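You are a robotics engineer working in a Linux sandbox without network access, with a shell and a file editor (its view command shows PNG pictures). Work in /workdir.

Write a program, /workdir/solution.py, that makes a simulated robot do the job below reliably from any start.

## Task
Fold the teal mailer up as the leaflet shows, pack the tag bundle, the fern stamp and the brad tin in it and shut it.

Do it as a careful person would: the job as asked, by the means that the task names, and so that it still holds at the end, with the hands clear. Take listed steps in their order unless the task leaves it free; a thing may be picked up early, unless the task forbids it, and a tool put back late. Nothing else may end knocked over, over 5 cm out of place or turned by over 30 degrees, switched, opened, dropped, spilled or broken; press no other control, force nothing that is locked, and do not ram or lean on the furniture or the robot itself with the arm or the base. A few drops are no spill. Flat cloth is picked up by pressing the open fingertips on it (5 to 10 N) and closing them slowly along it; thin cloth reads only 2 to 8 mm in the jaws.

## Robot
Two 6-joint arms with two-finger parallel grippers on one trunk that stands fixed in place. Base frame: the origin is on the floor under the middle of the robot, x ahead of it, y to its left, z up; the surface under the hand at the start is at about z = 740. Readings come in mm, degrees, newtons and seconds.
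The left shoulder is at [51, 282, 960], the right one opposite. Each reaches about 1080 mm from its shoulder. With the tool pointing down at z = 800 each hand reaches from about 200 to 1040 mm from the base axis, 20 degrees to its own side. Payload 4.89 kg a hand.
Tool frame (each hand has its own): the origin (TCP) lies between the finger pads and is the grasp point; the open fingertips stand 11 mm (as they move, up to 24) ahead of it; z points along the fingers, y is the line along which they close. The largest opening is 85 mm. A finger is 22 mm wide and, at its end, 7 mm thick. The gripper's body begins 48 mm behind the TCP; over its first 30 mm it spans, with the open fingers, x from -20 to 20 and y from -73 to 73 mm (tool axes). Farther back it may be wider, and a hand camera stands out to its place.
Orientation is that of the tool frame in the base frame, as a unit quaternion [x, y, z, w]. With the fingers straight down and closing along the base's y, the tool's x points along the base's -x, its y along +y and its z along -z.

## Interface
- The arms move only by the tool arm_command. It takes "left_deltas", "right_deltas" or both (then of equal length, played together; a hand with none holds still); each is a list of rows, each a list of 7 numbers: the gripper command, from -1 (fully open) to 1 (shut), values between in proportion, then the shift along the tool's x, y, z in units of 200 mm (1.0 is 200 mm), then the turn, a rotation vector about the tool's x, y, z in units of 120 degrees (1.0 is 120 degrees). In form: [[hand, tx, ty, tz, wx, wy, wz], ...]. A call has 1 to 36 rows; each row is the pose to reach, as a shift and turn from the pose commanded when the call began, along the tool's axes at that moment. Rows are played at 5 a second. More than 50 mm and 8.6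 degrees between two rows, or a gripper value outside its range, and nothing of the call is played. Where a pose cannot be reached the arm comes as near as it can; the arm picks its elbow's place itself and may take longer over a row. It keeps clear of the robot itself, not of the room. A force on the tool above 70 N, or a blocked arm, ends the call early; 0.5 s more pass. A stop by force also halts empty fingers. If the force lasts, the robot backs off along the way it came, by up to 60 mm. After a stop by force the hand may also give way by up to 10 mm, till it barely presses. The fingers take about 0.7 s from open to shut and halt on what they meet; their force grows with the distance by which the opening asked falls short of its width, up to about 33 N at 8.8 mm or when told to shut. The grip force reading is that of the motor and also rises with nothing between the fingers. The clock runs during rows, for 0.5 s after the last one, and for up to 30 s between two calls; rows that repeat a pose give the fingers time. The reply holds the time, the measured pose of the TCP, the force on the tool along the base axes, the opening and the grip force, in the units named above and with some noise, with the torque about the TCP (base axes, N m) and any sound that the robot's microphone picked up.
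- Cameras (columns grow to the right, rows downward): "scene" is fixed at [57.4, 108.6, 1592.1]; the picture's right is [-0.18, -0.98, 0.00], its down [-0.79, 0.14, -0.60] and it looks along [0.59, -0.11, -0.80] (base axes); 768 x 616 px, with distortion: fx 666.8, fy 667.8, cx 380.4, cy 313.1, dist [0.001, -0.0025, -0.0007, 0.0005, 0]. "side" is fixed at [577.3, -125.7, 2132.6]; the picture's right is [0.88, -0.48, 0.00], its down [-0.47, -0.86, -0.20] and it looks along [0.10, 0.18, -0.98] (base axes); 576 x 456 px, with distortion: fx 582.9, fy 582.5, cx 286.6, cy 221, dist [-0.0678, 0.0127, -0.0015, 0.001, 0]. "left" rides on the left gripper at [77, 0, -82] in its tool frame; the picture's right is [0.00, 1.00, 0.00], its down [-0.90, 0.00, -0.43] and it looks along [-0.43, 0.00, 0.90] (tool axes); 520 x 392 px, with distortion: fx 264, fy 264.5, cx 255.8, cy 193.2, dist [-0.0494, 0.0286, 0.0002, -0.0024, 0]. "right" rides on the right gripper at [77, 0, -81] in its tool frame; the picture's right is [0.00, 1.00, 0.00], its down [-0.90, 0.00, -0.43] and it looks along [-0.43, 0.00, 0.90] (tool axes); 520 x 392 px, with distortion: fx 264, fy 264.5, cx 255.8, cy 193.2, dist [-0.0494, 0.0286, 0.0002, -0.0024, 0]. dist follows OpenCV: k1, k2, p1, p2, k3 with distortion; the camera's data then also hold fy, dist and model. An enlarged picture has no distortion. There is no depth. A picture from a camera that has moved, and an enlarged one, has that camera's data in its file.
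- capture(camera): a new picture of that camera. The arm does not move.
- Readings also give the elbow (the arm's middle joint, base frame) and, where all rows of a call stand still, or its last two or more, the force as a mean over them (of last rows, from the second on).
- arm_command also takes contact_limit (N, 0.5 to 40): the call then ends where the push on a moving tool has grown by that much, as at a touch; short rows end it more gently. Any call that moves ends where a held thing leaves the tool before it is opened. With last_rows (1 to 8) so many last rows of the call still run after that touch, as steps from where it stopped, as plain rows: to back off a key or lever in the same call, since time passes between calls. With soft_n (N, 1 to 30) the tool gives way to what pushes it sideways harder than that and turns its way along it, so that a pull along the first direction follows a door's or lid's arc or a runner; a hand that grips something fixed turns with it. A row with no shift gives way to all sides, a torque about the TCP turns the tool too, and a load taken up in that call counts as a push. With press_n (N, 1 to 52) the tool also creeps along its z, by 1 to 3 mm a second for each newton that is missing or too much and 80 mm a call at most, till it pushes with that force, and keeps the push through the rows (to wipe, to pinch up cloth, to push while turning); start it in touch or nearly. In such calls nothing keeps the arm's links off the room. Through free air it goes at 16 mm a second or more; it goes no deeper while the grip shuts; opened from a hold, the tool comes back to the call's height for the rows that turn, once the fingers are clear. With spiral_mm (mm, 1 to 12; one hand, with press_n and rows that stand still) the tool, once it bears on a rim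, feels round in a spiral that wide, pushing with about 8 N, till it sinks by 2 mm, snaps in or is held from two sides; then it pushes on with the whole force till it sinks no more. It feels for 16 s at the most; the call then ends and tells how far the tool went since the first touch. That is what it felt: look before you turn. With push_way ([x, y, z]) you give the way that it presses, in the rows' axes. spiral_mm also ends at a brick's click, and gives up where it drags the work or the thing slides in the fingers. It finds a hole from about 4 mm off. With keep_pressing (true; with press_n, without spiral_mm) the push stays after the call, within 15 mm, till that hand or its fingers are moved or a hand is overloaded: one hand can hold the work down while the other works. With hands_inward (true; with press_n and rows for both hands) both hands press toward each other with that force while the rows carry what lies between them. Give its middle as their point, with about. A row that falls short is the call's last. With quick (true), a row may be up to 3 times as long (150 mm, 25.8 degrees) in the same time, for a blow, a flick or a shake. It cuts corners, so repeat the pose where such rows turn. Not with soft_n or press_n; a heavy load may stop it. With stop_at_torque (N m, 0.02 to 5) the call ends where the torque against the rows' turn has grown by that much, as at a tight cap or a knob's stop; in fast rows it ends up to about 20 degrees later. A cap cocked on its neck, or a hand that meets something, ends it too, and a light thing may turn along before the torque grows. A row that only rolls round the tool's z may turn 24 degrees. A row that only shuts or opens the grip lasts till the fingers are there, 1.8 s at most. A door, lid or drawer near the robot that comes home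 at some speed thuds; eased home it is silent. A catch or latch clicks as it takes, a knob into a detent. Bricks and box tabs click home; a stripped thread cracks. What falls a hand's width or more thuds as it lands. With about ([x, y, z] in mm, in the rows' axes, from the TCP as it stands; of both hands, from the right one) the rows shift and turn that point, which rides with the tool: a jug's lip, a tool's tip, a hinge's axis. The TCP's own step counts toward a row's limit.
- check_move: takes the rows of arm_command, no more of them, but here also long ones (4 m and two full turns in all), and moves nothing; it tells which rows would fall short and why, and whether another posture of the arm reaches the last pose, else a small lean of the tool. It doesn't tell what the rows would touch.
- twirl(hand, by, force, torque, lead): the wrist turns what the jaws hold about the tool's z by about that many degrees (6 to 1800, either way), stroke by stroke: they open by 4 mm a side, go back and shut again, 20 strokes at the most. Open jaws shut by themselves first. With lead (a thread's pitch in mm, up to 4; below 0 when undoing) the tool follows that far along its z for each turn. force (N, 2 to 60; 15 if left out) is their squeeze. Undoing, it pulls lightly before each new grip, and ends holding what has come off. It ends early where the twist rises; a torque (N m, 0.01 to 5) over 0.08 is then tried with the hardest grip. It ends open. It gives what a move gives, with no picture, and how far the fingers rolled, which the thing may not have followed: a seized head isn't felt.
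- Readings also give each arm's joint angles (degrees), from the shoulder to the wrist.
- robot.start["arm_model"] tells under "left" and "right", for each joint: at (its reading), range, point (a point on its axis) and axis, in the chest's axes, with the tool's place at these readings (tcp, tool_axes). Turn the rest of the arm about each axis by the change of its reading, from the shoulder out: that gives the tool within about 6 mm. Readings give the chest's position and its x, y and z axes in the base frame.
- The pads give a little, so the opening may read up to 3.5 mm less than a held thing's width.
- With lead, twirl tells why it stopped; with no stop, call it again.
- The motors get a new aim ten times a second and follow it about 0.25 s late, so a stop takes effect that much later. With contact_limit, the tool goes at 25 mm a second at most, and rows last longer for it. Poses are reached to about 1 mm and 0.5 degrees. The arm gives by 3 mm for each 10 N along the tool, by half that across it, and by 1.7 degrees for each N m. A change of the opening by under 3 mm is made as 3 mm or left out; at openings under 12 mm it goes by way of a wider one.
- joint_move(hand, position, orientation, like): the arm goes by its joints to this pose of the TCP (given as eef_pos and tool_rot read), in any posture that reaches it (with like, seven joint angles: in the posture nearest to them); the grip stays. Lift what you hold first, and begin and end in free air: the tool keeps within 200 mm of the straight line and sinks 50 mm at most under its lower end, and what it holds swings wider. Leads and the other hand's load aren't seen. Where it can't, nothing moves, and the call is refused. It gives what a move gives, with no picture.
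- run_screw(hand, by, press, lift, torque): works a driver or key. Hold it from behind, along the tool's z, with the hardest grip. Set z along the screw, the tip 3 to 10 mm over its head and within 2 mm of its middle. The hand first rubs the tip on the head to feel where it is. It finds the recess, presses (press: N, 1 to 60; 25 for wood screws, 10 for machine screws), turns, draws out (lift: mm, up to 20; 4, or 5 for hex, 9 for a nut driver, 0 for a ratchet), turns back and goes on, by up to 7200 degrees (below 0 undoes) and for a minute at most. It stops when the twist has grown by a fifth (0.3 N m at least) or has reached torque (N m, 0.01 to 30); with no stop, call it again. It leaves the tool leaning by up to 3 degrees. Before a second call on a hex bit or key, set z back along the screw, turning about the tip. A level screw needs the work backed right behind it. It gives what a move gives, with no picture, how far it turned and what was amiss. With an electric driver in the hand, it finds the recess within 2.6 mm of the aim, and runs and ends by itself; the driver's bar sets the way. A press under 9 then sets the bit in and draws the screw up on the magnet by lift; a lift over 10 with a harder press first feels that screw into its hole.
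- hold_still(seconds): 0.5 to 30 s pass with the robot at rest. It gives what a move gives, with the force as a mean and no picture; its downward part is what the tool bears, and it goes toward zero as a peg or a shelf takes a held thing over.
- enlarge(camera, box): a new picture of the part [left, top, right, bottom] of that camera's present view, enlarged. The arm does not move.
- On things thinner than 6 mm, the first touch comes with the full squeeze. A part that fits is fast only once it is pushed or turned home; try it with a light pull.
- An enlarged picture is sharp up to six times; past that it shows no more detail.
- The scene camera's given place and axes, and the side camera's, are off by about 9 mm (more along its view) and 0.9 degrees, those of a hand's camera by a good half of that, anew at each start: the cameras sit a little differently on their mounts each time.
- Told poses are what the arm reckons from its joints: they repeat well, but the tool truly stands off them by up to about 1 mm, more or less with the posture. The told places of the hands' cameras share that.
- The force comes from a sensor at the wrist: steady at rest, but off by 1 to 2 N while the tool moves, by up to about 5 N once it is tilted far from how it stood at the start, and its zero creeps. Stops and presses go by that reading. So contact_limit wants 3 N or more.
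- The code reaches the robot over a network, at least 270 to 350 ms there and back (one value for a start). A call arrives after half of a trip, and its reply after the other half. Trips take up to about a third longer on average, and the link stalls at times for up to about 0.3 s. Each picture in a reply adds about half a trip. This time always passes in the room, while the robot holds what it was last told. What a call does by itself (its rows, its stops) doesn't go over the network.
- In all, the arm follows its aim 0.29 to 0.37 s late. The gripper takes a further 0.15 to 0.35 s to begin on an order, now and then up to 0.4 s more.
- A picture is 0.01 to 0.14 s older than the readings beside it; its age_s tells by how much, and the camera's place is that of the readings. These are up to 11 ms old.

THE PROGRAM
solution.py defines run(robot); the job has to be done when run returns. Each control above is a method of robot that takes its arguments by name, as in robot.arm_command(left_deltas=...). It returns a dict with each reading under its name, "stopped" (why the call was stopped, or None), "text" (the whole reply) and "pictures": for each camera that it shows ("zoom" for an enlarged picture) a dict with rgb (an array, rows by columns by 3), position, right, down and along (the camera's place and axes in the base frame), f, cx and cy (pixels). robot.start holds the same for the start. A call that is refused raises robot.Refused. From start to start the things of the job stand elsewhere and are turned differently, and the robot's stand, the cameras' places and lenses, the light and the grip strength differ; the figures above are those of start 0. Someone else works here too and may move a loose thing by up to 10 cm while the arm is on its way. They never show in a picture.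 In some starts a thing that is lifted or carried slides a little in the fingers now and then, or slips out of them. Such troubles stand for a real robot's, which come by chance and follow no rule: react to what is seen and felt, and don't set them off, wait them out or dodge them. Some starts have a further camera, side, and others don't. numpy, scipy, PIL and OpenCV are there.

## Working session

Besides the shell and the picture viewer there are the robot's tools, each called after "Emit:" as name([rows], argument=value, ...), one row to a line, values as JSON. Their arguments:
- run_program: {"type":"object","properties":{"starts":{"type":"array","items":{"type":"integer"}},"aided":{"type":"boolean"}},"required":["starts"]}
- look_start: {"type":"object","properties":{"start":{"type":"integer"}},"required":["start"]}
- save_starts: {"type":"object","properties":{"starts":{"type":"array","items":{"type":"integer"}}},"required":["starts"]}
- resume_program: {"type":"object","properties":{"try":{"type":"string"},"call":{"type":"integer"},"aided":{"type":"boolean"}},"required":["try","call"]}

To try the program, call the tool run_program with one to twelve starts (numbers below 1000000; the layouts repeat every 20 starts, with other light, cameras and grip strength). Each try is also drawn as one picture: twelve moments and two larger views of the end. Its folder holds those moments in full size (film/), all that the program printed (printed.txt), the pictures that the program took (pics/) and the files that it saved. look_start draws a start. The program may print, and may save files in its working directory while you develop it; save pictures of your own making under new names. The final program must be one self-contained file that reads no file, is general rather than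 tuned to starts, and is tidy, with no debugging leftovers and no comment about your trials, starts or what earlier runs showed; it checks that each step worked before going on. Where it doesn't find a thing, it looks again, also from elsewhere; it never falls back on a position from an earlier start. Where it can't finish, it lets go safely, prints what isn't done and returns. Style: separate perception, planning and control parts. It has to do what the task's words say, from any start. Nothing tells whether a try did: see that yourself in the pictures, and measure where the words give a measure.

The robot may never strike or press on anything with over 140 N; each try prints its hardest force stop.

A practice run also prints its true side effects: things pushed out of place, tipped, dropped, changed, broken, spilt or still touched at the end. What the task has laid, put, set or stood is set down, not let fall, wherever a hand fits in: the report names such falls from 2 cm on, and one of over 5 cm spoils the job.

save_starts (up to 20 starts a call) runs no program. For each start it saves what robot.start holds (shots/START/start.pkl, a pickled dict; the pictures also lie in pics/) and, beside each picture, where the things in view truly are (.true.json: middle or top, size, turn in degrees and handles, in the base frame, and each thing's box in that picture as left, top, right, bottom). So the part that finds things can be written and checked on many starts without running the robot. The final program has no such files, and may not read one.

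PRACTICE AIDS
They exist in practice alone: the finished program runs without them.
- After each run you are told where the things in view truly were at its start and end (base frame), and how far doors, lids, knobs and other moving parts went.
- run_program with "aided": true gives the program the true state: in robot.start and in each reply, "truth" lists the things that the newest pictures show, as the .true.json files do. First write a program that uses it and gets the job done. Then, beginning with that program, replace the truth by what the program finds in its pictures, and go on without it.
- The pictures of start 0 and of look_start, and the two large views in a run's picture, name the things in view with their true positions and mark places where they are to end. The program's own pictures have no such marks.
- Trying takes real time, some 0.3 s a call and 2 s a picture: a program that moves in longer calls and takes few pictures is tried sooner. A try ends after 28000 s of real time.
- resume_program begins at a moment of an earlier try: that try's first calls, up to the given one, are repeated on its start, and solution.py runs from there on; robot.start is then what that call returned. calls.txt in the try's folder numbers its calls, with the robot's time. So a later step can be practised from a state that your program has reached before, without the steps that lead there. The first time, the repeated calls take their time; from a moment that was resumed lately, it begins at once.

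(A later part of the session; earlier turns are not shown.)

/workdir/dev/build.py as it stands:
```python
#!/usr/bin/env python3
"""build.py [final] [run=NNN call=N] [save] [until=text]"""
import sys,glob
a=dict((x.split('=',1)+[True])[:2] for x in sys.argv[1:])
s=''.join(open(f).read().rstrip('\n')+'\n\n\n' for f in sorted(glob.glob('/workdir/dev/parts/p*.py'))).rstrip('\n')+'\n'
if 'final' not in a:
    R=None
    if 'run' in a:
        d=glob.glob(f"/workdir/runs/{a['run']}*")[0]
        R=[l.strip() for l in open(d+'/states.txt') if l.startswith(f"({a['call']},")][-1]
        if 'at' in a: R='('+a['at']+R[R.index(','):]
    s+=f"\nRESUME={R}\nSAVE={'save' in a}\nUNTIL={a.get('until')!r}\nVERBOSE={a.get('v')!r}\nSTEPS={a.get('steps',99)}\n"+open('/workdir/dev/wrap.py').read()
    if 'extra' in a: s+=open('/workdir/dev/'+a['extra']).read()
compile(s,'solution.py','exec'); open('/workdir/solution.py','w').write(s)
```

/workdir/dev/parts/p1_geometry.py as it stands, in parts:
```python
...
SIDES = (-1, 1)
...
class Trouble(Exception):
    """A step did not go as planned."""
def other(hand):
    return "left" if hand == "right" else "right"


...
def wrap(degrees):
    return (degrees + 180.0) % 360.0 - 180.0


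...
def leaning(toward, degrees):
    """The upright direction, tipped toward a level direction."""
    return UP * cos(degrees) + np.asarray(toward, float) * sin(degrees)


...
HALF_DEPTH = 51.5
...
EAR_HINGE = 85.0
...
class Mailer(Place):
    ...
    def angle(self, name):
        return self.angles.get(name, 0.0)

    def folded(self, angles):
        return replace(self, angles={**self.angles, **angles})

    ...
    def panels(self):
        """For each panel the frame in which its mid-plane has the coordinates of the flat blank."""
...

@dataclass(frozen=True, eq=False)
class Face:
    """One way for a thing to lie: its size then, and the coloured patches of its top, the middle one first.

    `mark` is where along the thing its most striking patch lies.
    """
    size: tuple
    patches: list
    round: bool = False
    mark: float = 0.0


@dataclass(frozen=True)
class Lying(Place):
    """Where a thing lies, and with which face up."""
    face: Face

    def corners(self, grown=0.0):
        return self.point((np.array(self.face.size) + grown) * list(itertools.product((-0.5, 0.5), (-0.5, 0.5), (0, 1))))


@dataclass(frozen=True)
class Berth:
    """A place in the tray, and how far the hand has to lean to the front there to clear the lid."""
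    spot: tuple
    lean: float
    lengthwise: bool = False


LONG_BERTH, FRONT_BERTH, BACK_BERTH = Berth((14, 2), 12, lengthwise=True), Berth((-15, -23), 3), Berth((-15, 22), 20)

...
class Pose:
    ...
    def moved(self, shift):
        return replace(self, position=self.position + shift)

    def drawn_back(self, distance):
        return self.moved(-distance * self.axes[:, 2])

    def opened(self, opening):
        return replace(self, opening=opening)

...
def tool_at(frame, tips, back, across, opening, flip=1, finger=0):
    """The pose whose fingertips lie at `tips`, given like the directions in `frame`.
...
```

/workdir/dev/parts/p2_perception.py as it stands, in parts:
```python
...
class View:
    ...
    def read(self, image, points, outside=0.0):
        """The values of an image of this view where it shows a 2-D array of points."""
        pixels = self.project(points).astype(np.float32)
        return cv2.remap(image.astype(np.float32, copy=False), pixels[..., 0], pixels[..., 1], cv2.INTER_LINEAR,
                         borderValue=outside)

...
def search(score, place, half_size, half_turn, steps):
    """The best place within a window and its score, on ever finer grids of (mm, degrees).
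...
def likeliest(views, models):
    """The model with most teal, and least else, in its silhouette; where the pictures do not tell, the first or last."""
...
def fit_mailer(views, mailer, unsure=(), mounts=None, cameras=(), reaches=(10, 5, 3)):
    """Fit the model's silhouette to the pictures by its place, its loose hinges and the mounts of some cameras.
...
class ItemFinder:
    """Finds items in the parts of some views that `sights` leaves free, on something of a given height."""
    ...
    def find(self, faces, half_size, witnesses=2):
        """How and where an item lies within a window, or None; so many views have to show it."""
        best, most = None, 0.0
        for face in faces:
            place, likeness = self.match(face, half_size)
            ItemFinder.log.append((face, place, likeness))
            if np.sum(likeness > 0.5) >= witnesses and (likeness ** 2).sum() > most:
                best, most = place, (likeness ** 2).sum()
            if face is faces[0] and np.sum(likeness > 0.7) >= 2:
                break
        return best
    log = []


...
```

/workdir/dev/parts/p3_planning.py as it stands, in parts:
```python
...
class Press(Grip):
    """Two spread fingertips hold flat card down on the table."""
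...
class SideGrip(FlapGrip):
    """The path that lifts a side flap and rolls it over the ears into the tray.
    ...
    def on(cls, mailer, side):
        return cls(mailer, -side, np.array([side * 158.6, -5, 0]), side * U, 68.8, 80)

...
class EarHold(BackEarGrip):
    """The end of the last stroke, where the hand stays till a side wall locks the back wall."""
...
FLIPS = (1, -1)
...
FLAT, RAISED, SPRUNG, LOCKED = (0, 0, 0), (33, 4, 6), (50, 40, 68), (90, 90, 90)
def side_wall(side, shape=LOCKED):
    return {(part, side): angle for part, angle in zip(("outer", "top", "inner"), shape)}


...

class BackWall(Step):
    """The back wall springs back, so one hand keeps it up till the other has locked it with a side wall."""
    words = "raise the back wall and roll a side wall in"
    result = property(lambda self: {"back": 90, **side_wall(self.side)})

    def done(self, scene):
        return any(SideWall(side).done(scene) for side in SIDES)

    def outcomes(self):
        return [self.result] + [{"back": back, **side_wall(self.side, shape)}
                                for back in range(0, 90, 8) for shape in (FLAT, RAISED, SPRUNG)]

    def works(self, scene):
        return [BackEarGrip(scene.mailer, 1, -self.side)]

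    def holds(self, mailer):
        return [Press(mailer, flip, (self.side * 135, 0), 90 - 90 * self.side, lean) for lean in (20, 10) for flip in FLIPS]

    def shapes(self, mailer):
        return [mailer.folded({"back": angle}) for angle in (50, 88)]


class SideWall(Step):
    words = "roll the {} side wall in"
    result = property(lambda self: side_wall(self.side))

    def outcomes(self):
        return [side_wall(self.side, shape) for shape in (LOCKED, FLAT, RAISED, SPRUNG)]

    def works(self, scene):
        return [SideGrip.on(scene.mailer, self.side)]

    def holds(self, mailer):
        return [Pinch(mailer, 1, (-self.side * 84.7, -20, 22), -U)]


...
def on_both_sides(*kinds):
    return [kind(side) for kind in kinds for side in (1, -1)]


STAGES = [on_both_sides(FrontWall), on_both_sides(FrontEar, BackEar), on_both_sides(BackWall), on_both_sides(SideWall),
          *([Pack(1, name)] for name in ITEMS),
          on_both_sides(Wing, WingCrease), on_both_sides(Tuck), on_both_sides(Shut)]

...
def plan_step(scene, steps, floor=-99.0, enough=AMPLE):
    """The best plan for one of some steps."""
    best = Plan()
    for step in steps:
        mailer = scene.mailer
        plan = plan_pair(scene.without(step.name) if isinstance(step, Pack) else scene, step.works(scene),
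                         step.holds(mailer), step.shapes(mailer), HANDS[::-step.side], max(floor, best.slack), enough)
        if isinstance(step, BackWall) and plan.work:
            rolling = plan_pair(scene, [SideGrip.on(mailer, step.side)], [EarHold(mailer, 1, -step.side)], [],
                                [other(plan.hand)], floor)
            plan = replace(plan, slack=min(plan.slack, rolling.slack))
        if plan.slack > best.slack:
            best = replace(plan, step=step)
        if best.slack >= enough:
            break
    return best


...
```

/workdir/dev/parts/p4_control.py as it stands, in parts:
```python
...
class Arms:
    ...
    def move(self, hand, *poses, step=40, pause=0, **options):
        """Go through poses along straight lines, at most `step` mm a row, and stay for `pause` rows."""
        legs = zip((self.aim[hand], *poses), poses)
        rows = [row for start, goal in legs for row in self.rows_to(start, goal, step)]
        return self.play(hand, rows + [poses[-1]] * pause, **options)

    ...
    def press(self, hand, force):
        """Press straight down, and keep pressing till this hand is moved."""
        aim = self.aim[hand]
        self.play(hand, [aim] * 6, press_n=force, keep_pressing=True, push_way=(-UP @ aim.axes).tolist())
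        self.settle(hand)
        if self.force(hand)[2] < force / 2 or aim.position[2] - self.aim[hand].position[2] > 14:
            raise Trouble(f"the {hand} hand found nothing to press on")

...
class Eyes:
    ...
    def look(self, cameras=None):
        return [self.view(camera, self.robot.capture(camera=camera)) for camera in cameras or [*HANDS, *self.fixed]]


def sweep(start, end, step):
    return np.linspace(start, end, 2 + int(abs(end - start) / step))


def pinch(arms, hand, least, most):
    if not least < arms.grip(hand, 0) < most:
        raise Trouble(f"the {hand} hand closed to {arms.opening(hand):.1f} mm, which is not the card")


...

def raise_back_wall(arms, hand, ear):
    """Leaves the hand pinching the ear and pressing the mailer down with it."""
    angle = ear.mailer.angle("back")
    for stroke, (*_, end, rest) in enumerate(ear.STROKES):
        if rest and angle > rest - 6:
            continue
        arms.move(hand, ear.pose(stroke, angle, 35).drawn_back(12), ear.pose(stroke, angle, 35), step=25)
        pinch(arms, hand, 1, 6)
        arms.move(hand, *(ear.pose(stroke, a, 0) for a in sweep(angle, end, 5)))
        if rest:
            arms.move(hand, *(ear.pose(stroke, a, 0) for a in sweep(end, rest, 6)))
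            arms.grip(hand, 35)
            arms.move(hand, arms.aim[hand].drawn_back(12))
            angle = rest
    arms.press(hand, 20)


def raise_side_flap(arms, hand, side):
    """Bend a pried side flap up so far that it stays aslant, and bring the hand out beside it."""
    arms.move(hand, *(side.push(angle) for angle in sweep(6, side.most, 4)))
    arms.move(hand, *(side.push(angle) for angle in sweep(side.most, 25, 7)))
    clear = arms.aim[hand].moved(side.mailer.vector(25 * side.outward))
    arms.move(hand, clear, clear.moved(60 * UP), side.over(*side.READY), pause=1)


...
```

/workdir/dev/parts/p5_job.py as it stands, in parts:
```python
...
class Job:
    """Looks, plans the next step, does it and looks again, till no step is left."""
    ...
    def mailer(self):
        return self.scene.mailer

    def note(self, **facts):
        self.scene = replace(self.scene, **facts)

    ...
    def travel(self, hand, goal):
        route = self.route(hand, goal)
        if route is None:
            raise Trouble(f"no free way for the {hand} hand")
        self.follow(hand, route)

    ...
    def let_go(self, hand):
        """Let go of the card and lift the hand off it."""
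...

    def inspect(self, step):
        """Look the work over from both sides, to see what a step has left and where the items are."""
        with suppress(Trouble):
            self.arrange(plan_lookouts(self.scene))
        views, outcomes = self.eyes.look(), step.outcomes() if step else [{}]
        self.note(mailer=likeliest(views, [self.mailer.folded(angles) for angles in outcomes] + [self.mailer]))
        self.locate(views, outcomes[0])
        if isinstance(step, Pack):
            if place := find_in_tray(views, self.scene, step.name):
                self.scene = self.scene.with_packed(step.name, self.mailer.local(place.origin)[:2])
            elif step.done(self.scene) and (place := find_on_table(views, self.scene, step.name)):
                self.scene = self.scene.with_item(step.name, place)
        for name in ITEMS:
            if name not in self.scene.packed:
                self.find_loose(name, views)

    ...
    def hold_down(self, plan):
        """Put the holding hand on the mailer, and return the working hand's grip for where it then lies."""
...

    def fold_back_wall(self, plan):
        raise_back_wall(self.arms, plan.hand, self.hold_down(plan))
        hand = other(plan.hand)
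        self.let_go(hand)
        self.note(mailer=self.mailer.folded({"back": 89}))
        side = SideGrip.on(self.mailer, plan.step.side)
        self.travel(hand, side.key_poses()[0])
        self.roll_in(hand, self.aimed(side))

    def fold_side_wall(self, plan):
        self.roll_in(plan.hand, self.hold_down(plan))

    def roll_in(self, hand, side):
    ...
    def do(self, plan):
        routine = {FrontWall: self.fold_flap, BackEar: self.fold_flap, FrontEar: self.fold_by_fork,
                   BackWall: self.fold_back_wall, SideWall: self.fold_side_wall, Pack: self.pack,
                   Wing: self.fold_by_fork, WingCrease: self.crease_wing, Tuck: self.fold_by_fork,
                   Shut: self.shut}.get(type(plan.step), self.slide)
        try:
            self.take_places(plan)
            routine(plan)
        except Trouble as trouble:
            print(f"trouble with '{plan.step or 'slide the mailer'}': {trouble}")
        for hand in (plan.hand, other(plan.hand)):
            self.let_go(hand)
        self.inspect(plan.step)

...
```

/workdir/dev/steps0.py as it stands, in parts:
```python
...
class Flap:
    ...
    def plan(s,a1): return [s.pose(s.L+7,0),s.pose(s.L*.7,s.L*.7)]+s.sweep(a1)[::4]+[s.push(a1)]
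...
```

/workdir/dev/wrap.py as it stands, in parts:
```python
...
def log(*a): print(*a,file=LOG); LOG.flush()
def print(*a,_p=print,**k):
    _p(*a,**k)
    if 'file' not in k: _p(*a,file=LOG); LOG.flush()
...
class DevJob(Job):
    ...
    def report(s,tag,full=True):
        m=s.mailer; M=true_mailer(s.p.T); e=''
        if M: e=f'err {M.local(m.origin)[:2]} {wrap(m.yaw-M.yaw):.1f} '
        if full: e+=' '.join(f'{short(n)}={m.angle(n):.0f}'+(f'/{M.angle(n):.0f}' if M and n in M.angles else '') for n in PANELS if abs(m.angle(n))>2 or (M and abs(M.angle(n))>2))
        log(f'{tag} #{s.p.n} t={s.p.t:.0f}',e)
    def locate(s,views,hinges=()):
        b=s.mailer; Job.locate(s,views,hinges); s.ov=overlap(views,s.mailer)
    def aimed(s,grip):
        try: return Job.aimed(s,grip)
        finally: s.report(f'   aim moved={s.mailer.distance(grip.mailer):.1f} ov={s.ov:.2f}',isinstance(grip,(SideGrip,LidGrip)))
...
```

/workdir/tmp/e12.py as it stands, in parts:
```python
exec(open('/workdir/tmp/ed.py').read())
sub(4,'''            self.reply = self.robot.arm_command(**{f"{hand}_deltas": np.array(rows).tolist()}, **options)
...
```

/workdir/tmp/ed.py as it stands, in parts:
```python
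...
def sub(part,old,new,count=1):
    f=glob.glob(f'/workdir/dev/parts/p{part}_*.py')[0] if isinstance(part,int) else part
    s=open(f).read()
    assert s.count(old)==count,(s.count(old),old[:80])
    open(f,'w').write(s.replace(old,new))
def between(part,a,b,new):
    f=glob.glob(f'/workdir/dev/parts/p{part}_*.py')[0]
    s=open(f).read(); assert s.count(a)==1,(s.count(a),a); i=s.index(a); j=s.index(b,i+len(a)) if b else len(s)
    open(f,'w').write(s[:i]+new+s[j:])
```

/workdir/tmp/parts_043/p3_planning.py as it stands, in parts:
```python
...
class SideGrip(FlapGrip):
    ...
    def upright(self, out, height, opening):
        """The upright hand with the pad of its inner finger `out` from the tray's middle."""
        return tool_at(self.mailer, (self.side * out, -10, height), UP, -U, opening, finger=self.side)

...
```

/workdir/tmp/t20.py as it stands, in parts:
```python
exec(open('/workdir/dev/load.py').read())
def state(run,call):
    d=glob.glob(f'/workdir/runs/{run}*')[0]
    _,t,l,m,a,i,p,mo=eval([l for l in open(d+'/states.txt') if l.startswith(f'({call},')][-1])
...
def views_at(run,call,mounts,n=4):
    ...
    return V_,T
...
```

```bash
cd /workdir; R=$(ls -d runs/* | tail -1); cut -c1-260 $R/log.txt | sed 's/oF.*box/box/' | awk 'NR<32 || /=/ || /#/'
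```

```text
raise the back wall and roll a side wall in [left slack 18] #208 real=0
      .209 l [-87. 112. 125.] o34.7 F[-0.1 -0.9  0.5] M[ 1.5 -0.4  0.7] box[-0.4 -0.5]0.1 F=89.4 feL=86.0 beL=88.7 feR=86.9 beR=89.2
      .210 l [-84.6 114.1  87.3] o34.7 F[-0.5 -1.2  0.4] M[ 1.7 -1.1  0.9] box[-0.4 -0.5]0.1 
      .211 r [134.8   0.5  96.9] o60.0 F[-1.8 -2.  -0.7] M[ 2.3 -1.7 -0.5] box[-0.4 -0.5]0.1 
   aim moved=0.8 ov=0.96 #215 t=614 err [0.5 0.1] 0.1 
      .216 r [135.4   0.1  10.9] o60.0 F[-2.4 -1.7 -0.9] M[ 2.1 -2.5 -0.4] box[-0.5 -0.1]-0.1 
      .217 r [135.2   0.7   5.5] o65.5 F[-5.1 -4.  27.5] M[-1.4 -3.1 -2.5] box[-0.5 -0.1]-0.1 tR=1.2
   aim moved=0.9 ov=0.95 #221 t=621 err [0.1 0.3] 0.1 
      .222 l [-85.3  78.8  14.4] o34.7 F[-0.8 -0.6  0.5] M[ 0.9 -1.6  1.1] box[-0.1 -0.3]-0.1 
      .223 l [-84.7  77.9  13.6] o3.2 F[ 1.7 -1.3  0. ] M[ 0.8 -2.4  0.5] box[-0.1 -0.3]-0.1 beL=89.7
      .224 l [-85.3  59.   32.2] o3.2 F[ 1.3  3.3 -1.8] M[-0.6  1.5 -1.3] box[-0.2 -2.3]0.8 B=43.5 beL=88.8
      .225 l [-85.2  71.5  24. ] o3.2 F[-0.1 -0.5  0.5] M[-0.3 -0.3  0.6] box[ 0.  -2.3]0.8 B=12.5 oR=1.3
      .226 l [-85.1  71.9  25.2] o34.7 F[0.1 0.3 1. ] M[-0.6  0.2  0.1] box[ 0.  -2.3]0.8 oR=-0.1
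      .227 l [-85.5  72.6  36.8] o34.7 F[-0.3  0.2 -0.5] M[-0.3 -0.3 -0.2] box[ 0.  -2.3]0.8 
      .228 l [-85.1  61.2  26.2] o34.7 F[ 0.2 -0.9  0.4] M[ 1.2 -0.2  0.4] box[ 0.  -2.3]0.8 
      .229 l [-85.3  60.4  25.3] o3.2 F[-0.3 -0.9  0.4] M[ 1.4 -0.8  2. ] box[ 0.  -2.3]0.8 beL=89.9
      .230 l [-85.1  38.2  26.6] o3.2 F[-0.1  2.6  6.1] M[-0.3  0.4  0.1] box[ 0.  -2.3]0.8 B=62.3
      .231 l [-85.5  55.1  26.8] o3.2 F[-2.5  0.7  0.7] M[ 1.5 -0.6  2.6] box[ 0.2 -3.3]0.8 B=20.5
      .232 l [-85.1  54.9  27.6] o34.7 F[-0.3 -0.8  0.6] M[ 1.2 -0.6  0.2] box[ 0.2 -3.3]0.8 beL=88.7
      .233 l [-85.3  57.7  39.2] o34.7 F[-0.5 -1.1 -0.2] M[ 1.4 -0.7  0.2] box[ 0.2 -3.3]0.8 
      .234 l [-85.5  50.   32.1] o34.7 F[-0.5 -1.2  0.4] M[ 1.6 -1.1  1.1] box[ 0.2 -3.1]0.8 
      .235 l [-85.2  49.4  31.5] o3.2 F[-3.5 -0.5  0.4] M[ 1.1 -1.5  3.9] box[ 0.2 -2.9]0.8 beL=90.1
      .236 l [-84.8  25.9  21.7] o3.2 F[-1.4 -0.5  8.6] M[-0.5  1.1  0.7] box[ 0.2 -2.3]0.8 B=72.9
      .237 l [-84.6  24.1  17.8] o3.2 F[-2.1 -7.1 16. ] M[0.4 2.1 1.5] box[ 0.4 -2.3]0.8 B=79.3
   #238 STOP stopped in row 4 (right hand): the held thing left the tool; the commanded pose is now the measured one
      .238 r [135.6  -1.7  43.1] o60.0 F[-2.3 -2.  -1.2] M[ 2.4 -2.3 -0.8] box[ 0.5 -1.5]0.2 B=87.4
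      .239 r [134.9   0.4  94.4] o60.0 F[-2.4 -2.1 -1.5] M[ 2.3 -2.1 -0.6] box[ 0.7 -1.1]0.0 B=91.5
      .240 r [190.8  -5.2 102.5] o84.9 F[-0.9 -0.8 -0.4] M[ 1.2 -1.2  0.2] box[ 1.1 -1.1]0.0 wR=-1.2
   aim moved=1.1 ov=0.97 #244 t=672 err [-0.7  0.7] 0.2 F=90/90 B=89/92 feL=87/86 beL=88/90 feR=87/87 beR=89/89
      .245 r [191.2  -5.5   9.9] o84.9 F[-0.1 -1.  -0.2] M[1.4 0.1 0.1] box[ 0.7 -0.3]-0.4 
      .246 r [191.8  -4.4   1.8] o85.6 F[ 0.3 -0.1  5.2] M[ 1.5 -3.1  0.1] box[ 0.7 -0.1]-0.4 
      .248 r [187.2  -4.3   6.6] o85.6 F[ 8.9 -1.5  0.2] M[ 1.2 -1.7 -0.4] box[ 0.5 -0.1]-0.4 oR=1.2 iR=1.4
      .249 r [186.5  -4.7  12.1] o85.1 F[ 6.2 -0.3  0.1] M[-0.  -0.5 -0.2] box[ 0.3 -0.1]-0.4 tR=3.5 iR=3.4
      .250 r [185.   -4.9  20.4] o85.6 F[ 6.2 -1.   0.1] M[ 1.2 -0.4 -0.4] box[ 0.3 -0.1]-0.4 tR=6.5 iR=6.4
      .251 r [182.2  -4.7  29.8] o85.1 F[ 5.6 -1.7  0.5] M[ 1.5 -1.1 -0.6] box[ 0.3 -0.1]-0.4 tR=10.7 iR=10.7
      .252 r [176.3  -4.9  39.7] o85.6 F[ 5.1 -0.9  1.6] M[ 0.5 -1.6 -0.7] box[0.1 0.1]-0.4 oR=-0.0 tR=16.3 iR=17.1
      .253 r [169.6  -4.6  48.3] o85.1 F[ 3.8 -1.9  1.8] M[ 0.9 -1.7 -0.9] box[0.1 0.1]-0.4 tR=18.7 iR=23.7
      .254 r [194.8  -5.   48.4] o84.9 F[-1.1 -1.3 -0.2] M[ 1.6 -1.4 -0.1] box[-0.3  0.1]-0.4 tR=4.0 iR=6.6
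      .256 r [ 61.   -4.5 125.9] o30.4 F[-0.6 -3.5  0. ] M[ 2.8 -2.3 -1.1] box[-0.1  0.1]-0.4 B=92.6 L=-2.3 feL=87.0 wR=-5.3 tR=15.5 iR=19.4
      .257 r [188.3  -5.2  65.6] o29.9 F[-2.9 -2.1 -0.4] M[ 2.3 -3.1 -0.7] box[0.1 0.3]-0.4 wR=-1.5 oR=33.9 tR=5.2 iR=7.8
      .258 r [256.4  -9.8  97.6] o49.9 F[-3.1 -2.5 -1.1] M[ 2.6 -2.8 -1.4] box[0.1 0.3]-0.4 tR=4.0 iR=6.5
   aim moved=0.8 ov=0.96 #262 t=703 err [-0.1  0.2] 0.2 F=90/90 B=89/93 feL=87/87 beL=88/90 feR=87/87 beR=89/89 oR=33/34 tR=4/4 iR=6/6
      .263 r [239.2 -10.6  53.6] o49.9 F[-2.  -2.9 -0.9] M[ 3.4 -1.7 -1.5] box[ 0.1 -0.2]-0.2 oR=29.6
      .264 r [208.8  -9.7  70.3] o49.9 F[-2.8 -2.  -1.3] M[ 2.4 -2.3 -1.2] box[ 0.1 -0.2]-0.2 oR=41.8
      .265 r [189.6 -10.1  86.5] o49.9 F[-2.8 -2.5 -1.1] M[ 3.1 -2.6 -1.7] box[ 0.1 -0.2]-0.2 oR=51.2 tR=5.6 iR=7.8
      .266 r [168.7  -9.8  95.6] o49.9 F[-2.4 -2.4 -1.4] M[ 2.4 -2.1 -1.3] box[ 0.1 -0.2]-0.2 oR=59.8 tR=6.9 iR=9.2
      .267 r [139.   -9.7  84. ] o49.9 F[-1.9 -2.8 -0.2] M[ 3.  -2.5 -1.3] box[ 0.3 -0.2]-0.2 wR=-3.0 oR=72.2 tR=8.7 iR=11.1
      .268 r [118.6 -10.1  69.7] o49.9 F[ 0.  -1.9  2. ] M[ 2.4 -1.1 -0.9] box[ 0.3 -0.2]-0.2 feR=89.0 wR=-6.8 oR=84.6 tR=10.5 iR=12.4
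      .269 r [109.2  -9.4  70.3] o51.3 F[ 1.2 -4.3  3.2] M[ 3.3  0.1 -1. ] box[ 0.1 -0.2]-0.2 wR=-8.4 oR=88.8 tR=12.3 iR=14.9
      .270 r [100.4  -9.2  71.9] o52.4 F[ 0.5 -1.4  3. ] M[ 2.2 -1.4 -1. ] box[ 0.1 -0.2]-0.2 feR=90.0 wR=-6.5 oR=90.4 tR=17.6 iR=20.4
      .271 r [92.3 -9.4 73.7] o53.1 F[ 3.3 -1.9  0.2] M[ 1.7 -0.2 -0.1] box[ 0.1 -0.2]-0.2 feL=88.1 wR=-5.5 tR=22.6 iR=23.3
      .272 r [80.1 -9.3 71.4] o54.5 F[ 3.8 -1.   1.8] M[1.1 1.3 0. ] box[-0.1 -0.6]-0.8 B=91.6 wR=-3.9 tR=39.4 iR=24.5
      .273 r [70.7 -9.5 56. ] o55.7 F[ 1.9 -0.2  3.3] M[1.2 1.1 0.1] box[-0.3 -0.6]-0.9 wR=-2.3 tR=65.0
      .274 r [69.2 -9.6 47.1] o52.9 F[-1.6 -0.7  5. ] M[ 1.4  0.4 -0.1] box[-0.3 -0.6]-0.9 wR=-1.3 oR=88.8 tR=76.1 iR=27.0
      .275 r [72.6 -9.6 33.1] o46.7 F[-3.6 -1.2  5.3] M[ 1.2  0.7 -0.2] box[-0.3 -0.6]-0.9 tR=98.3 iR=51.2
   #276 STOP stopped in row 3 (right hand): the held thing left the tool; the commanded pose is now the measured one
      .276 r [72.9 -9.9 24.3] o48.1 F[-1.7  0.2  2.6] M[ 0.4  0.3 -0.4] box[-0.1 -0.6]-0.9 iR=62.2
   #277 STOP stopped in row 3 (right hand): the held thing left the tool; the commanded pose is now the measured one
      .279 r [88.4 -9.3 34.4] o63.9 F[-17.3   1.1   8.2] M[ 0.3 -0.3 -0.1] box[ 2.7 -1.1]-0.4 feL=86.5 iR=63.2
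      .282 r [74.8 -9.8 29.2] o37.5 F[-0.2 -0.6  0.5] M[0.8 0.9 0. ] box[ 3.5 -1.1]-0.2 tR=94.6 iR=49.6
      .283 r [ 77.2 -10.4  13.3] o33.1 F[-0.9 -0.3  0.6] M[0.5 0.5 0.4] box[ 3.3 -0.7]-0.2 beL=89.1 tR=97.7 iR=59.3
      .284 r [90.1 -8.9 26.2] o35.6 F[-13.    1.   -2.6] M[1.7 1.6 0.7] box[4.8 1.1]0.9 tR=94.9 iR=67.7
      .285 r [85.1 -9.3 26.6] o21.2 F[-0.4  0.1  0.9] M[1.3 1.7 1. ] box[5.8 0.8]1.3 beL=87.8 tR=89.1 iR=75.7
      .286 r [85.2 -9.8 26.3] o20.0 F[ 1.4 -0.6  2.2] M[1.4 1.1 1.6] box[5.  0.7]0.9 tR=85.1 iR=81.5
      .287 r [75.6 -9.6 29.1] o38.9 F[ 2.6 -1.3  0.6] M[ 1.6 -0.2  0.5] box[4.8 1.3]1.3 tR=82.2 iR=62.8
      .288 r [77.6 -9.7 13.4] o33.1 F[ 1.  -0.7  1.8] M[0.8 0.6 0.8] box[3.8 1.3]1.3 oR=90.4 tR=88.1 iR=68.6
      .289 r [91.3 -9.6 25.8] o34.5 F[-7.5 -0.3 -1.9] M[0.6 0.8 0.8] box[4.  1.7]1.3 oR=89.1 tR=85.3 iR=81.1
      .290 r [85.6 -9.5 25.9] o18.9 F[-0.  -0.4 -0.2] M[1.3 0.9 0.7] box[4.8 1.7]1.3 tR=80.0 iR=88.8
      .291 r [ 87.7 -10.6  25.9] o9.7 F[ 8.1 -3.5  0.3] M[ 1.4 -1.1  3.1] box[2.8 1.5]0.9 oR=90.3 tR=69.5 iR=110.5
      .292 r [86.1 -9.8 26. ] o30.4 F[-0.3 -0.7 -0.2] M[ 0.9 -0.2  0.1] box[2.8 1.7]1.3 iR=109.4
      .307 l [-84.5  27.3   4.3] o32.9 F[ 0.2  1.7 12.3] M[-0.2  0.3 -0.3] box[2.8 2.3]1.5 B=48.2 feR=86.9 beR=77.0 oR=51.6 tR=50.6 iR=59.0
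      .309 r [ 84.6 -10.5 173.8] o0.0 F[-0.3 -0.4  0.2] M[-0.1  0.1  0. ] box[2.8 1.5]1.5 L=-0.3
  inspect ov=0.93 #316 t=822 err [0.4 0.8] 0.1 F=90/89 B=48/48 feL=87/86 beL=88/88 feR=87/87 beR=89/77 oR=53/52 tR=40/51 iR=69/59
```

```bash
cd /workdir; cat > tmp/t54.py <<'EOF'
exec(open('/workdir/tmp/t20.py').read())
for d in sorted(glob.glob('/workdir/runs/06[06]*')):
    run=d.split('/')[-1]; L=open(d+'/log.txt').read(); m=re.search(r'^raise the back.*?#(\d+)',L,re.M)
    if not m: continue
    c0=int(m.group(1)); a=re.search(r'aim moved.*?#(\d+).* B=89/',L[m.end():]); call=int(a.group(1))
    sc,mo=state(run,c0); V0,T=views_at(run,call,mo,len(mo))
    if not V0: continue
    o=[]
    for cams in (('left','right','scene'),('left','right')):
        V_=[v for v in V0 if v.camera in cams]; m=sc.mailer.folded({'back':88})
        m1=likeliest(V_,[m.folded({'back':a}) for a in range(88,70,-4)]+[m.folded({'back':92}),m])
        o+=[m1.angle('back'),round(fit_mailer(V_,m1,['back']).angle('back'),1),round(fit_mailer(V_,m,['back']).angle('back'),1),'|']
    print(run,T['teal mailer back wall']['now'],*o)
EOF
OMP_NUM_THREADS=1 python3 tmp/t54.py
```

```text
060_start40 90.0 88 88.9 88.9 | 88 89.0 89.0 |
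060_start41 87.7 88 87.5 87.5 | 88 86.3 86.3 |
060_start42 87.7 88 87.7 87.7 | 88 87.5 87.5 |
060_start43 87.2 88 86.7 86.7 | 88 86.1 86.1 |
060_start44 88.1 88 87.2 87.2 | 88 86.1 86.1 |
060_start45 80.4 80 80.9 86.0 | 80 81.1 86.4 |
060_start46 87.5 88 87.3 87.3 | 88 86.7 86.7 |
060_start47 88.9 88 88.9 88.9 | 88 87.5 87.5 |
060_start48 87.3 88 87.7 87.7 | 88 87.1 87.1 |
060_start49 82.1 84 83.2 83.2 | 88 86.8 86.8 |
060_start50 88.2 88 88.5 88.5 | 88 87.0 87.0 |
060_start51 88.0 88 88.6 88.6 | 88 86.7 86.7 |
066_start52 81.7 76 75.4 87.6 | 72 73.3 89.1 |
066_start53 79.1 80 78.4 78.4 | 80 80.1 86.7 |
066_start54 78.3 80 78.1 78.2 | 76 75.4 87.9 |
066_start55 77.0 76 78.1 78.7 | 72 72.0 88.5 |
066_start56 79.0 80 79.1 79.2 | 80 79.9 88.0 |
066_start57 90.0 88 88.3 88.3 | 88 88.4 88.4 |
066_start58 83.5 84 83.5 83.5 | 80 82.3 88.9 |
066_start59 75.9 72 70.4 88.6 | 72 69.9 88.5 |
066_start62 80.8 84 81.6 88.4 | 88 87.9 87.9 |
066_start64 73.3 72 72.8 85.1 | 72 69.7 88.1 |
066_start68 87.7 92 87.3 87.1 | 92 87.4 87.2 |
066_start70 88.5 88 88.4 88.4 | 88 87.9 87.9 |
```

```bash
cd /workdir; cat tmp/ed.py; cp -r dev/parts dev/parts_066; python3 - <<'EOF'
exec(open('/workdir/tmp/ed.py').read())
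between(3,'@dataclass(frozen=True, eq=False)\nclass BackEarGrip','@dataclass(frozen=True, eq=False)\nclass Fork','''@dataclass(frozen=True, eq=False)
class Lever(Grip):
    """The fingers hold a creased back ear and lever the back wall up with it, to the angle `most`.

    The hand leans from the wall's normal, with its fingertips `along` the wall and `out` from it.
    """
    side: int
    lean: float
    along: float
    out: float
    most: float

    def pose(self, angle, opening):
        wall = self.mailer.folded({"back": angle}).panels["back"]
        tips = (self.side * EAR_HINGE, HALF_DEPTH + self.along, self.out)
        return tool_at(wall, tips, leaning(V, self.lean), -U, 0).opened(opening)

    def key_poses(self):
        around = self.pose(self.mailer.angle("back"), 35)
        return [around.drawn_back(80), around, self.pose(self.most, 0), self.pose(self.most, 25).drawn_back(90)]


class LeverHold(Lever):
    """The end of a stroke, where the hand stays till a side wall locks the back wall."""

    def key_poses(self):
        return [self.pose(self.most, 0)]


''')
between(3,'class BackWall(Step):','class SideWall(Step):','''class BackStep(Step):
    """One stroke at the back wall, by the ear on the far side from the hand that holds the blank down."""
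    leeway = 9

    def works(self, scene):
        return [Lever(scene.mailer, 1, -self.side, *self.stroke)]

    def holds(self, mailer):
        return [Press(mailer, flip, (self.side * 135, 0), 90 - 90 * self.side, lean)
                for lean in (20, 10) for flip in FLIPS]

    def shapes(self, mailer):
        return [mailer.folded({"back": angle}) for angle in (50, self.stroke[-1])]


class BackBend(BackStep):
    words, result, stroke = "bend the back wall", {"back": 21}, (25, 28, 12, 54)


class BackCrease(BackStep):
    words, result, stroke = "crease the back wall", {"back": 33}, (48, 20, 18, 78)


class BackWall(BackStep):
    """The back wall springs back, so one hand keeps it up till the other has locked it with a side wall.

    The ear is held so low that the fingertips come to rest on the base just as the wall stands upright.
    """
    words, stroke = "raise the back wall and roll a side wall in", (68, 5, 25, 87)
    result = property(lambda self: {"back": 90, **side_wall(self.side)})

    def done(self, scene):
        return any(SideWall(side).done(scene) for side in SIDES)

    def outcomes(self):
        return [self.result] + [{"back": back, **side_wall(self.side, shape)}
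                                for back in range(16, 90, 6) for shape in (FLAT, RAISED, SPRUNG)]


''')
sub(3,'on_both_sides(FrontEar, BackEar), on_both_sides(BackWall), on_both_sides(SideWall),\n','on_both_sides(FrontEar, BackEar),\n          *(on_both_sides(kind) for kind in (BackBend, BackCrease, BackWall, SideWall)),\n')
sub(3,'[EarHold(mailer, 1, -step.side)]','[LeverHold(**vars(plan.work))]')
between(4,'def raise_back_wall','def raise_side_flap','''def lever_back_wall(arms, hand, lever):
    """Leaves the hand pinching the ear."""
    now = lever.mailer.angle("back")
    arms.move(hand, lever.pose(now, 35).drawn_back(12), lever.pose(now, 35), step=25, pause=1)
    pinch(arms, hand, 1, 6)
    arms.move(hand, *(lever.pose(angle, 0) for angle in sweep(now, lever.most, 4)))


def ease_back_wall(arms, hand, lever):
    """Follow the wall most of the way as it springs back."""
    arms.move(hand, *(lever.pose(angle, 0) for angle in sweep(lever.most, 0.55 * lever.most, 6)))


''')
between(5,'    def fold_back_wall','    def fold_side_wall','''    def crease_back_wall(self, plan):
        lever = self.hold_down(plan)
        lever_back_wall(self.arms, plan.hand, lever)
        ease_back_wall(self.arms, plan.hand, lever)
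        self.note(mailer=self.mailer.folded(plan.step.result))

    def fold_back_wall(self, plan):
        lever_back_wall(self.arms, plan.hand, self.hold_down(plan))
        self.arms.press(plan.hand, 20)
        hand = other(plan.hand)
        self.let_go(hand)
        self.note(mailer=self.mailer.folded({"back": 88}))
        self.travel(hand, SideGrip.on(self.mailer, plan.step.side).key_poses()[0])
        self.measure([{"back": angle} for angle in (88, 92, 84, 80, 76, 72)])
        if not 84 < self.mailer.angle("back") < 91.5:
            raise Trouble(f"the back wall stands at {self.mailer.angle('back'):.0f} degrees")
        self.roll_in(hand, SideGrip.on(self.mailer, plan.step.side))

''')
sub(5,'''                   BackWall: self.fold_back_wall, SideWall''','''                   BackBend: self.crease_back_wall, BackCrease: self.crease_back_wall,
                   BackWall: self.fold_back_wall, SideWall''')
sub(5,'''    def inspect(self, step):''','''    def measure(self, outcomes):
        """Look which of some sets of angles the mailer is nearest to, and fit it from there; returns the views."""
        views = self.eyes.look()
        self.note(mailer=likeliest(views, [self.mailer.folded(angles) for angles in outcomes] + [self.mailer]))
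        self.locate(views, outcomes[0])
        return views

    def inspect(self, step):''')
sub(5,'''        views, outcomes = self.eyes.look(), step.outcomes() if step else [{}]
        self.note(mailer=likeliest(views, [self.mailer.folded(angles) for angles in outcomes] + [self.mailer]))
        self.locate(views, outcomes[0])
''','''        views = self.measure(step.outcomes() if step else [{}])
''')
sub(2,'''            ItemFinder.log.append((face, place, likeness))
''','')
sub(2,'''    log = []
''','')
sub('/workdir/dev/wrap.py','''    def aimed(s,grip):''','''    def measure(s,o):
        v=Job.measure(s,o)
        if len(o)==6 and len(o[0])==1 and o[0].get('back')==88: s.report('   upright')
        return v
    def aimed(s,grip):''')
EOF
python3 dev/build.py save run=066_start64 call=208 v='back wall' until='^roll'
```

```text
import glob
def sub(part,old,new,count=1):
    f=glob.glob(f'/workdir/dev/parts/p{part}_*.py')[0] if isinstance(part,int) else part
    s=open(f).read()
    assert s.count(old)==count,(s.count(old),old[:80])
    open(f,'w').write(s.replace(old,new))
def between(part,a,b,new):
    f=glob.glob(f'/workdir/dev/parts/p{part}_*.py')[0]
    s=open(f).read(); assert s.count(a)==1,(s.count(a),a); i=s.index(a); j=s.index(b,i+len(a)) if b else len(s)
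    open(f,'w').write(s[:i]+new+s[j:])
```

Emit:
resume_program(try="066_start64", call=208, aided=true)

```text
start 64: the program ran to its end; ended at 940 s after 140 calls; force stops 0; side effects: none; picture: runs/071_start64/film.png
truly, at the start (base frame, mm): teal mailer middle [337.0, -216.0, 741.0], turned -63.0 degrees; tag bundle middle [404.0, -516.0, 748.0], turned -95.0 degrees; teal mailer inside top [340.0, -215.0, 743.0], turned -63.0 degrees; fern stamp middle [359.0, -612.0, 748.0], turned -32.0 degrees; brad tin middle [308.0, -544.0, 748.0], turned -75.0 degrees; teal mailer left lid wing middle [441.0, -50.0, 741.0], turned to 0.0 degrees (shut 90.0, open 0.0); teal mailer lid middle [487.0, -141.0, 741.0], turned to -0.0 degrees (shut 90.0, open 0.0); teal mailer tuck flap middle [558.0, -105.0, 741.0], turned to -0.0 degrees (shut 90.0, open 0.0); teal mailer back wall middle [413.0, -178.0, 741.0], turned to -0.0 degrees (shut 90.0, open 0.0); teal mailer right inner wall middle [424.0, -391.0, 741.0], turned to -0.0 degrees (shut 90.0, open 0.0); teal mailer left back ear middle [363.0, -83.0, 741.0], turned to 0.0 degrees (shut 90.0, open 0.0); teal mailer right front ear middle [310.0, -350.0, 741.0], turned to -0.0 degrees (shut 90.0, open 0.0); teal mailer right wall top middle [408.0, -358.0, 741.0], turned to -0.0 degrees (shut 90.0, open 0.0); teal mailer right lid wing middle [532.0, -232.0, 741.0], turned to 0.0 degrees (shut 90.0, open 0.0); teal mailer right outer wall middle [391.0, -326.0, 741.0], turned to -0.0 degrees (shut 90.0, open 0.0); teal mailer right back ear middle [459.0, -275.0, 741.0], turned to 0.0 degrees (shut 90.0, open 0.0)
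truly, at the end (base frame, mm): teal mailer middle [425.0, -164.0, 763.0], turned -86.0 degrees; tag bundle middle [404.0, -516.0, 748.0], turned -95.0 degrees; teal mailer inside top [429.0, -164.0, 763.0], turned -86.0 degrees; fern stamp middle [359.0, -612.0, 748.0], turned -32.0 degrees; brad tin middle [308.0, -544.0, 748.0], turned -75.0 degrees; teal mailer right front ear middle [417.0, -251.0, 805.0], turned to 86.8 degrees (shut 90.0, open 0.0); teal mailer left front ear middle [406.0, -78.0, 805.0], turned to 85.9 degrees (shut 90.0, open 0.0); teal mailer front wall middle [391.0, -166.0, 815.0], turned to 89.2 degrees (shut 90.0, open 0.0); teal mailer left outer wall middle [417.0, -42.0, 763.0], turned to 0.0 degrees (shut 90.0, open 0.0); teal mailer right outer wall middle [433.0, -286.0, 763.0], turned to -0.0 degrees (shut 90.0, open 0.0); teal mailer left wall top middle [415.0, -5.0, 763.0], turned to -0.0 degrees (shut 90.0, open 0.0); teal mailer right wall top middle [435.0, -322.0, 763.0], turned to 1.2 degrees (shut 90.0, open 0.0); teal mailer left back ear middle [498.0, -74.0, 765.0], turned to 88.7 degrees (shut 90.0, open 0.0); teal mailer right back ear middle [509.0, -244.0, 765.0], turned to 89.1 degrees (shut 90.0, open 0.0); teal mailer right inner wall middle [438.0, -358.0, 764.0], turned to 0.0 degrees (shut 90.0, open 0.0); teal mailer left inner wall middle [413.0, 30.0, 763.0], turned to -0.0 degrees (shut 90.0, open 0.0)
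truly, parts that move: teal mailer left lid wing turns from 90 (shut) to 0 (open) degrees: 0 at the start, 0 to 0.1 on the way, 0.1 at the end; teal mailer lid turns from 90 (shut) to 0 (open) degrees: -0 at the start, -0.8 to -0 on the way, -0.4 at the end; teal mailer tuck flap turns from 90 (shut) to 0 (open) degrees: -0 at the start, -0 to 0.1 on the way, 0.1 at the end; teal mailer back wall turns from 90 (shut) to 0 (open) degrees: -0 at the start, -0 to 61.2 on the way, 24.3 at the end; teal mailer right inner wall turns from 90 (shut) to 0 (open) degrees: -0 at the start, -0 to -0 on the way, 0 at the end; teal mailer left back ear turns from 90 (shut) to 0 (open) degrees: 0 at the start, 0 to 90 on the way, 88.7 at the end; teal mailer right front ear turns from 90 (shut) to 0 (open) degrees: -0 at the start, -0 to 86.9 on the way, 86.8 at the end; teal mailer right wall top turns from 90 (shut) to 0 (open) degrees: -0 at the start, -0 to 1.3 on the way, 1.2 at the end
ENDED Lost("'bend the back wall' keeps failing")
```

```bash
cd /workdir; cat > dev/v.sh <<'EOF'
#!/bin/bash
cd /workdir; R=${1:-$(ls -d runs/* | tail -1)}; cut -c1-280 $R/log.txt | sed 's/oF.*box/box/; s/stopped in row.*//' | awk '/=/ || /#/ || /trouble|ENDED|DONE/'
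EOF
chmod +x dev/v.sh; dev/v.sh
```

```text
bend the back wall [left slack 30] #208 real=0
      .209 l [-87.  112.3 124.8] o34.7 F[-0.5 -0.8  0.9] M[ 1.4 -0.9  0.7] box[-0.4 -0.5]0.1 F=89.4 feL=86.0 beL=88.7 feR=86.9 beR=89.2
   aim moved=0.8 ov=0.96 #215 t=614 err [0.5 0.2] 0.1 
      .217 r [134.7   1.    5.3] o65.1 F[-5.6 -3.6 27.9] M[-0.4 -3.  -0.1] box[-0.5 -0.2]-0.1 tR=1.2
   aim moved=0.8 ov=0.95 #221 t=621 err [0.2 0.3] 0.1 
      .224 l [-85.2  59.1  32.1] o2.8 F[ 3.   3.4 -1.9] M[-0.6  2.3 -0.7] box[-0.2 -1.7]0.3 B=47.5
      .225 l [-84.8  70.   25.9] o2.8 F[-1.7 -1.3  0.5] M[-1.   0.6  0. ] box[-0.  -1.7]0.3 B=23.1
      .226 l [-84.8  70.2  26.1] o28.1 F[-0.3 -0.3 -0.1] M[ 0.4 -0.1 -0.1] box[ 0.2 -1.3]0.3 B=17.2
   #228 STOP 
  inspect ov=0.89 #236 t=662 err [ 0.6 -1.4] -0.0 F=90/89 B=0/17 feL=87/86 beL=88/89 feR=87/87 beR=89/89
bend the back wall [left slack 30] #236 real=42
   aim moved=1.8 ov=0.93 #243 t=686 err [ 1.7 -2.1] 0.2 
   aim moved=1.8 ov=0.93 #249 t=692 err [ 0.  -0.4] 0.2 
      .250 l [-85.3  79.8  15.4] o35.2 F[-0.8 -0.1  1.8] M[ 1.  -1.2  0.8] box[ 0.2 -0.2]-0.2 B=11.1
      .252 l [-84.5  57.8  31.6] o3.2 F[ 3.1  0.3 -1.4] M[-2.1  1.2 -1.2] box[ 0.1 -1. ]0.0 B=60.2
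      .253 l [-84.8  68.4  25.9] o2.8 F[ 2.3 -2.  -0.1] M[-1.7 -0.5 -0.6] box[ 0.1 -1.4]0.3 B=35.8
      .254 l [-85.1  69.2  26.7] o28.1 F[0.4 0.4 0.2] M[-0.6  0.6 -0.2] box[ 0.1 -1.4]0.3 B=23.0
   #256 STOP 
  inspect ov=0.87 #264 t=731 err [ 0.5 -2.9] -0.1 F=90/89 B=0/22 feL=87/86 beL=88/89 feR=87/87 beR=89/89
bend the back wall [left slack 30] #264 real=81
   aim moved=1.8 ov=0.92 #271 t=754 err [ 1.6 -3.6] 0.2 
      .272 r [134.8  -0.2  11.2] o60.0 F[-2.2 -2.1 -0.8] M[ 2.3 -2.3 -0.7] box[-1.5  0.2]-0.1 B=21.9
   aim moved=2.1 ov=0.93 #277 t=761 err [-0.6 -0.8] 0.1 
      .278 l [-84.7  79.6  15.2] o35.6 F[-0.5 -0.3  2.7] M[ 1.6 -1.9  1.2] box[ 0.6 -0.2]-0.0 B=11.1
      .279 l [-84.   78.3  14. ] o2.8 F[ 3.1 -1.   1.8] M[ 1.  -2.7  0.9] box[ 0.6 -0.2]-0.0 B=9.2
      .280 l [-84.3  57.9  31. ] o3.2 F[ 4.2  2.  -2.7] M[-2.1  1.8 -1.3] box[ 0.5 -1. ]-0.0 B=60.7
      .281 l [-84.4  68.2  25.8] o3.2 F[ 2.8 -1.   0.4] M[-1.1 -1.  -0.1] box[ 0.5 -1.2]-0.0 B=36.4
      .282 l [-84.6  68.9  26.7] o28.1 F[0.  0.  0.2] M[-0.2  0.  -0.1] box[ 0.5 -1.2]-0.0 B=23.8
   #284 STOP 
  inspect ov=0.87 #292 t=800 err [ 0.2 -3.2] 0.1 F=90/89 B=0/23 feL=87/86 beL=88/89 feR=87/87 beR=89/89
bend the back wall [left slack 30] #292 real=122
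   aim moved=2.0 ov=0.92 #299 t=823 err [ 1.6 -3.7] 0.3 
      .300 r [134.9  -0.4  11.4] o60.0 F[-2.4 -1.7 -0.3] M[ 1.8 -2.8 -0.6] box[-1.6 -0.1]-0.4 B=22.7
   aim moved=1.8 ov=0.93 #305 t=830 err [ 0.7 -0.5] 0.4 
      .306 l [-85.7  79.5  15.1] o35.2 F[ 0.1 -0.7  1.3] M[ 1.5 -0.6  0.7] box[-0.8 -0.3]-0.4 B=10.9
      .307 l [-85.1  78.6  13.7] o2.8 F[ 2.7 -1.7  1.8] M[ 1.2 -1.1  0.4] box[-0.8 -0.3]-0.4 B=9.2 beL=89.7
      .308 l [-85.2  58.   31. ] o3.2 F[ 0.7  1.3 -1.4] M[-1.1  1.3 -0.8] box[-0.6 -0.5]-0.4 B=61.2
      .309 l [-85.5  68.3  25.3] o2.8 F[ 2.  -1.4 -0.7] M[-1.4 -0.3 -0.3] box[-0.6 -0.7]-0.1 B=37.1
      .310 l [-85.7  69.1  26. ] o28.1 F[ 0.1 -0.  -0.2] M[-0.2  0.4  0. ] box[-0.6 -0.7]-0.1 B=24.1 beL=88.7
   #312 STOP 
  inspect ov=0.87 #320 t=869 err [ 0.4 -3. ] 0.1 F=90/89 B=0/23 feL=87/86 beL=88/89 feR=87/87 beR=89/89
bend the back wall [left slack 30] #320 real=165
   aim moved=1.6 ov=0.92 #327 t=892 err [ 1.4 -3.6] 0.3 
      .328 r [135.4   0.1  10.9] o60.0 F[-2.6 -2.1 -0.3] M[ 2.6 -2.9 -0.5] box[-1.2 -0. ]-0.2 B=23.0
   aim moved=1.8 ov=0.93 #333 t=899 err [ 0.  -0.7] 0.3 
      .334 l [-84.7  80.3  15.9] o35.6 F[0.2 0.2 1.8] M[ 0.3 -0.6  0.7] box[ 0.1 -0.1]-0.2 B=11.7
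      .335 l [-84.7  79.4  14.4] o3.2 F[ 2.  -1.1  1.5] M[ 0.4 -0.9  0.1] box[ 0.1 -0.1]-0.2 B=9.6 beL=89.9
      .336 l [-84.4  59.1  31.3] o2.8 F[ 0.3  1.8 -1.1] M[-2.3  0.9 -0.7] box[ 0.1 -0.5]-0.2 B=61.0
      .337 l [-84.8  69.5  25.5] o2.8 F[ 2.6 -1.7  0.1] M[-0.7  0.1 -0.2] box[ 0.1 -1.1]-0.0 B=36.5
      .338 l [-85.1  70.   26.6] o28.1 F[ 0.4 -0.2  0.1] M[-0.1  0.7 -0.1] box[ 0.1 -1.1]-0.0 B=24.5 beL=88.7
   #340 STOP 
  inspect ov=0.86 #348 t=938 err [ 0.3 -3.8] -0.1 F=90/89 B=0/24 feL=87/86 beL=88/89 feR=87/87 beR=89/89
ENDED Lost("'bend the back wall' keeps failing")
```

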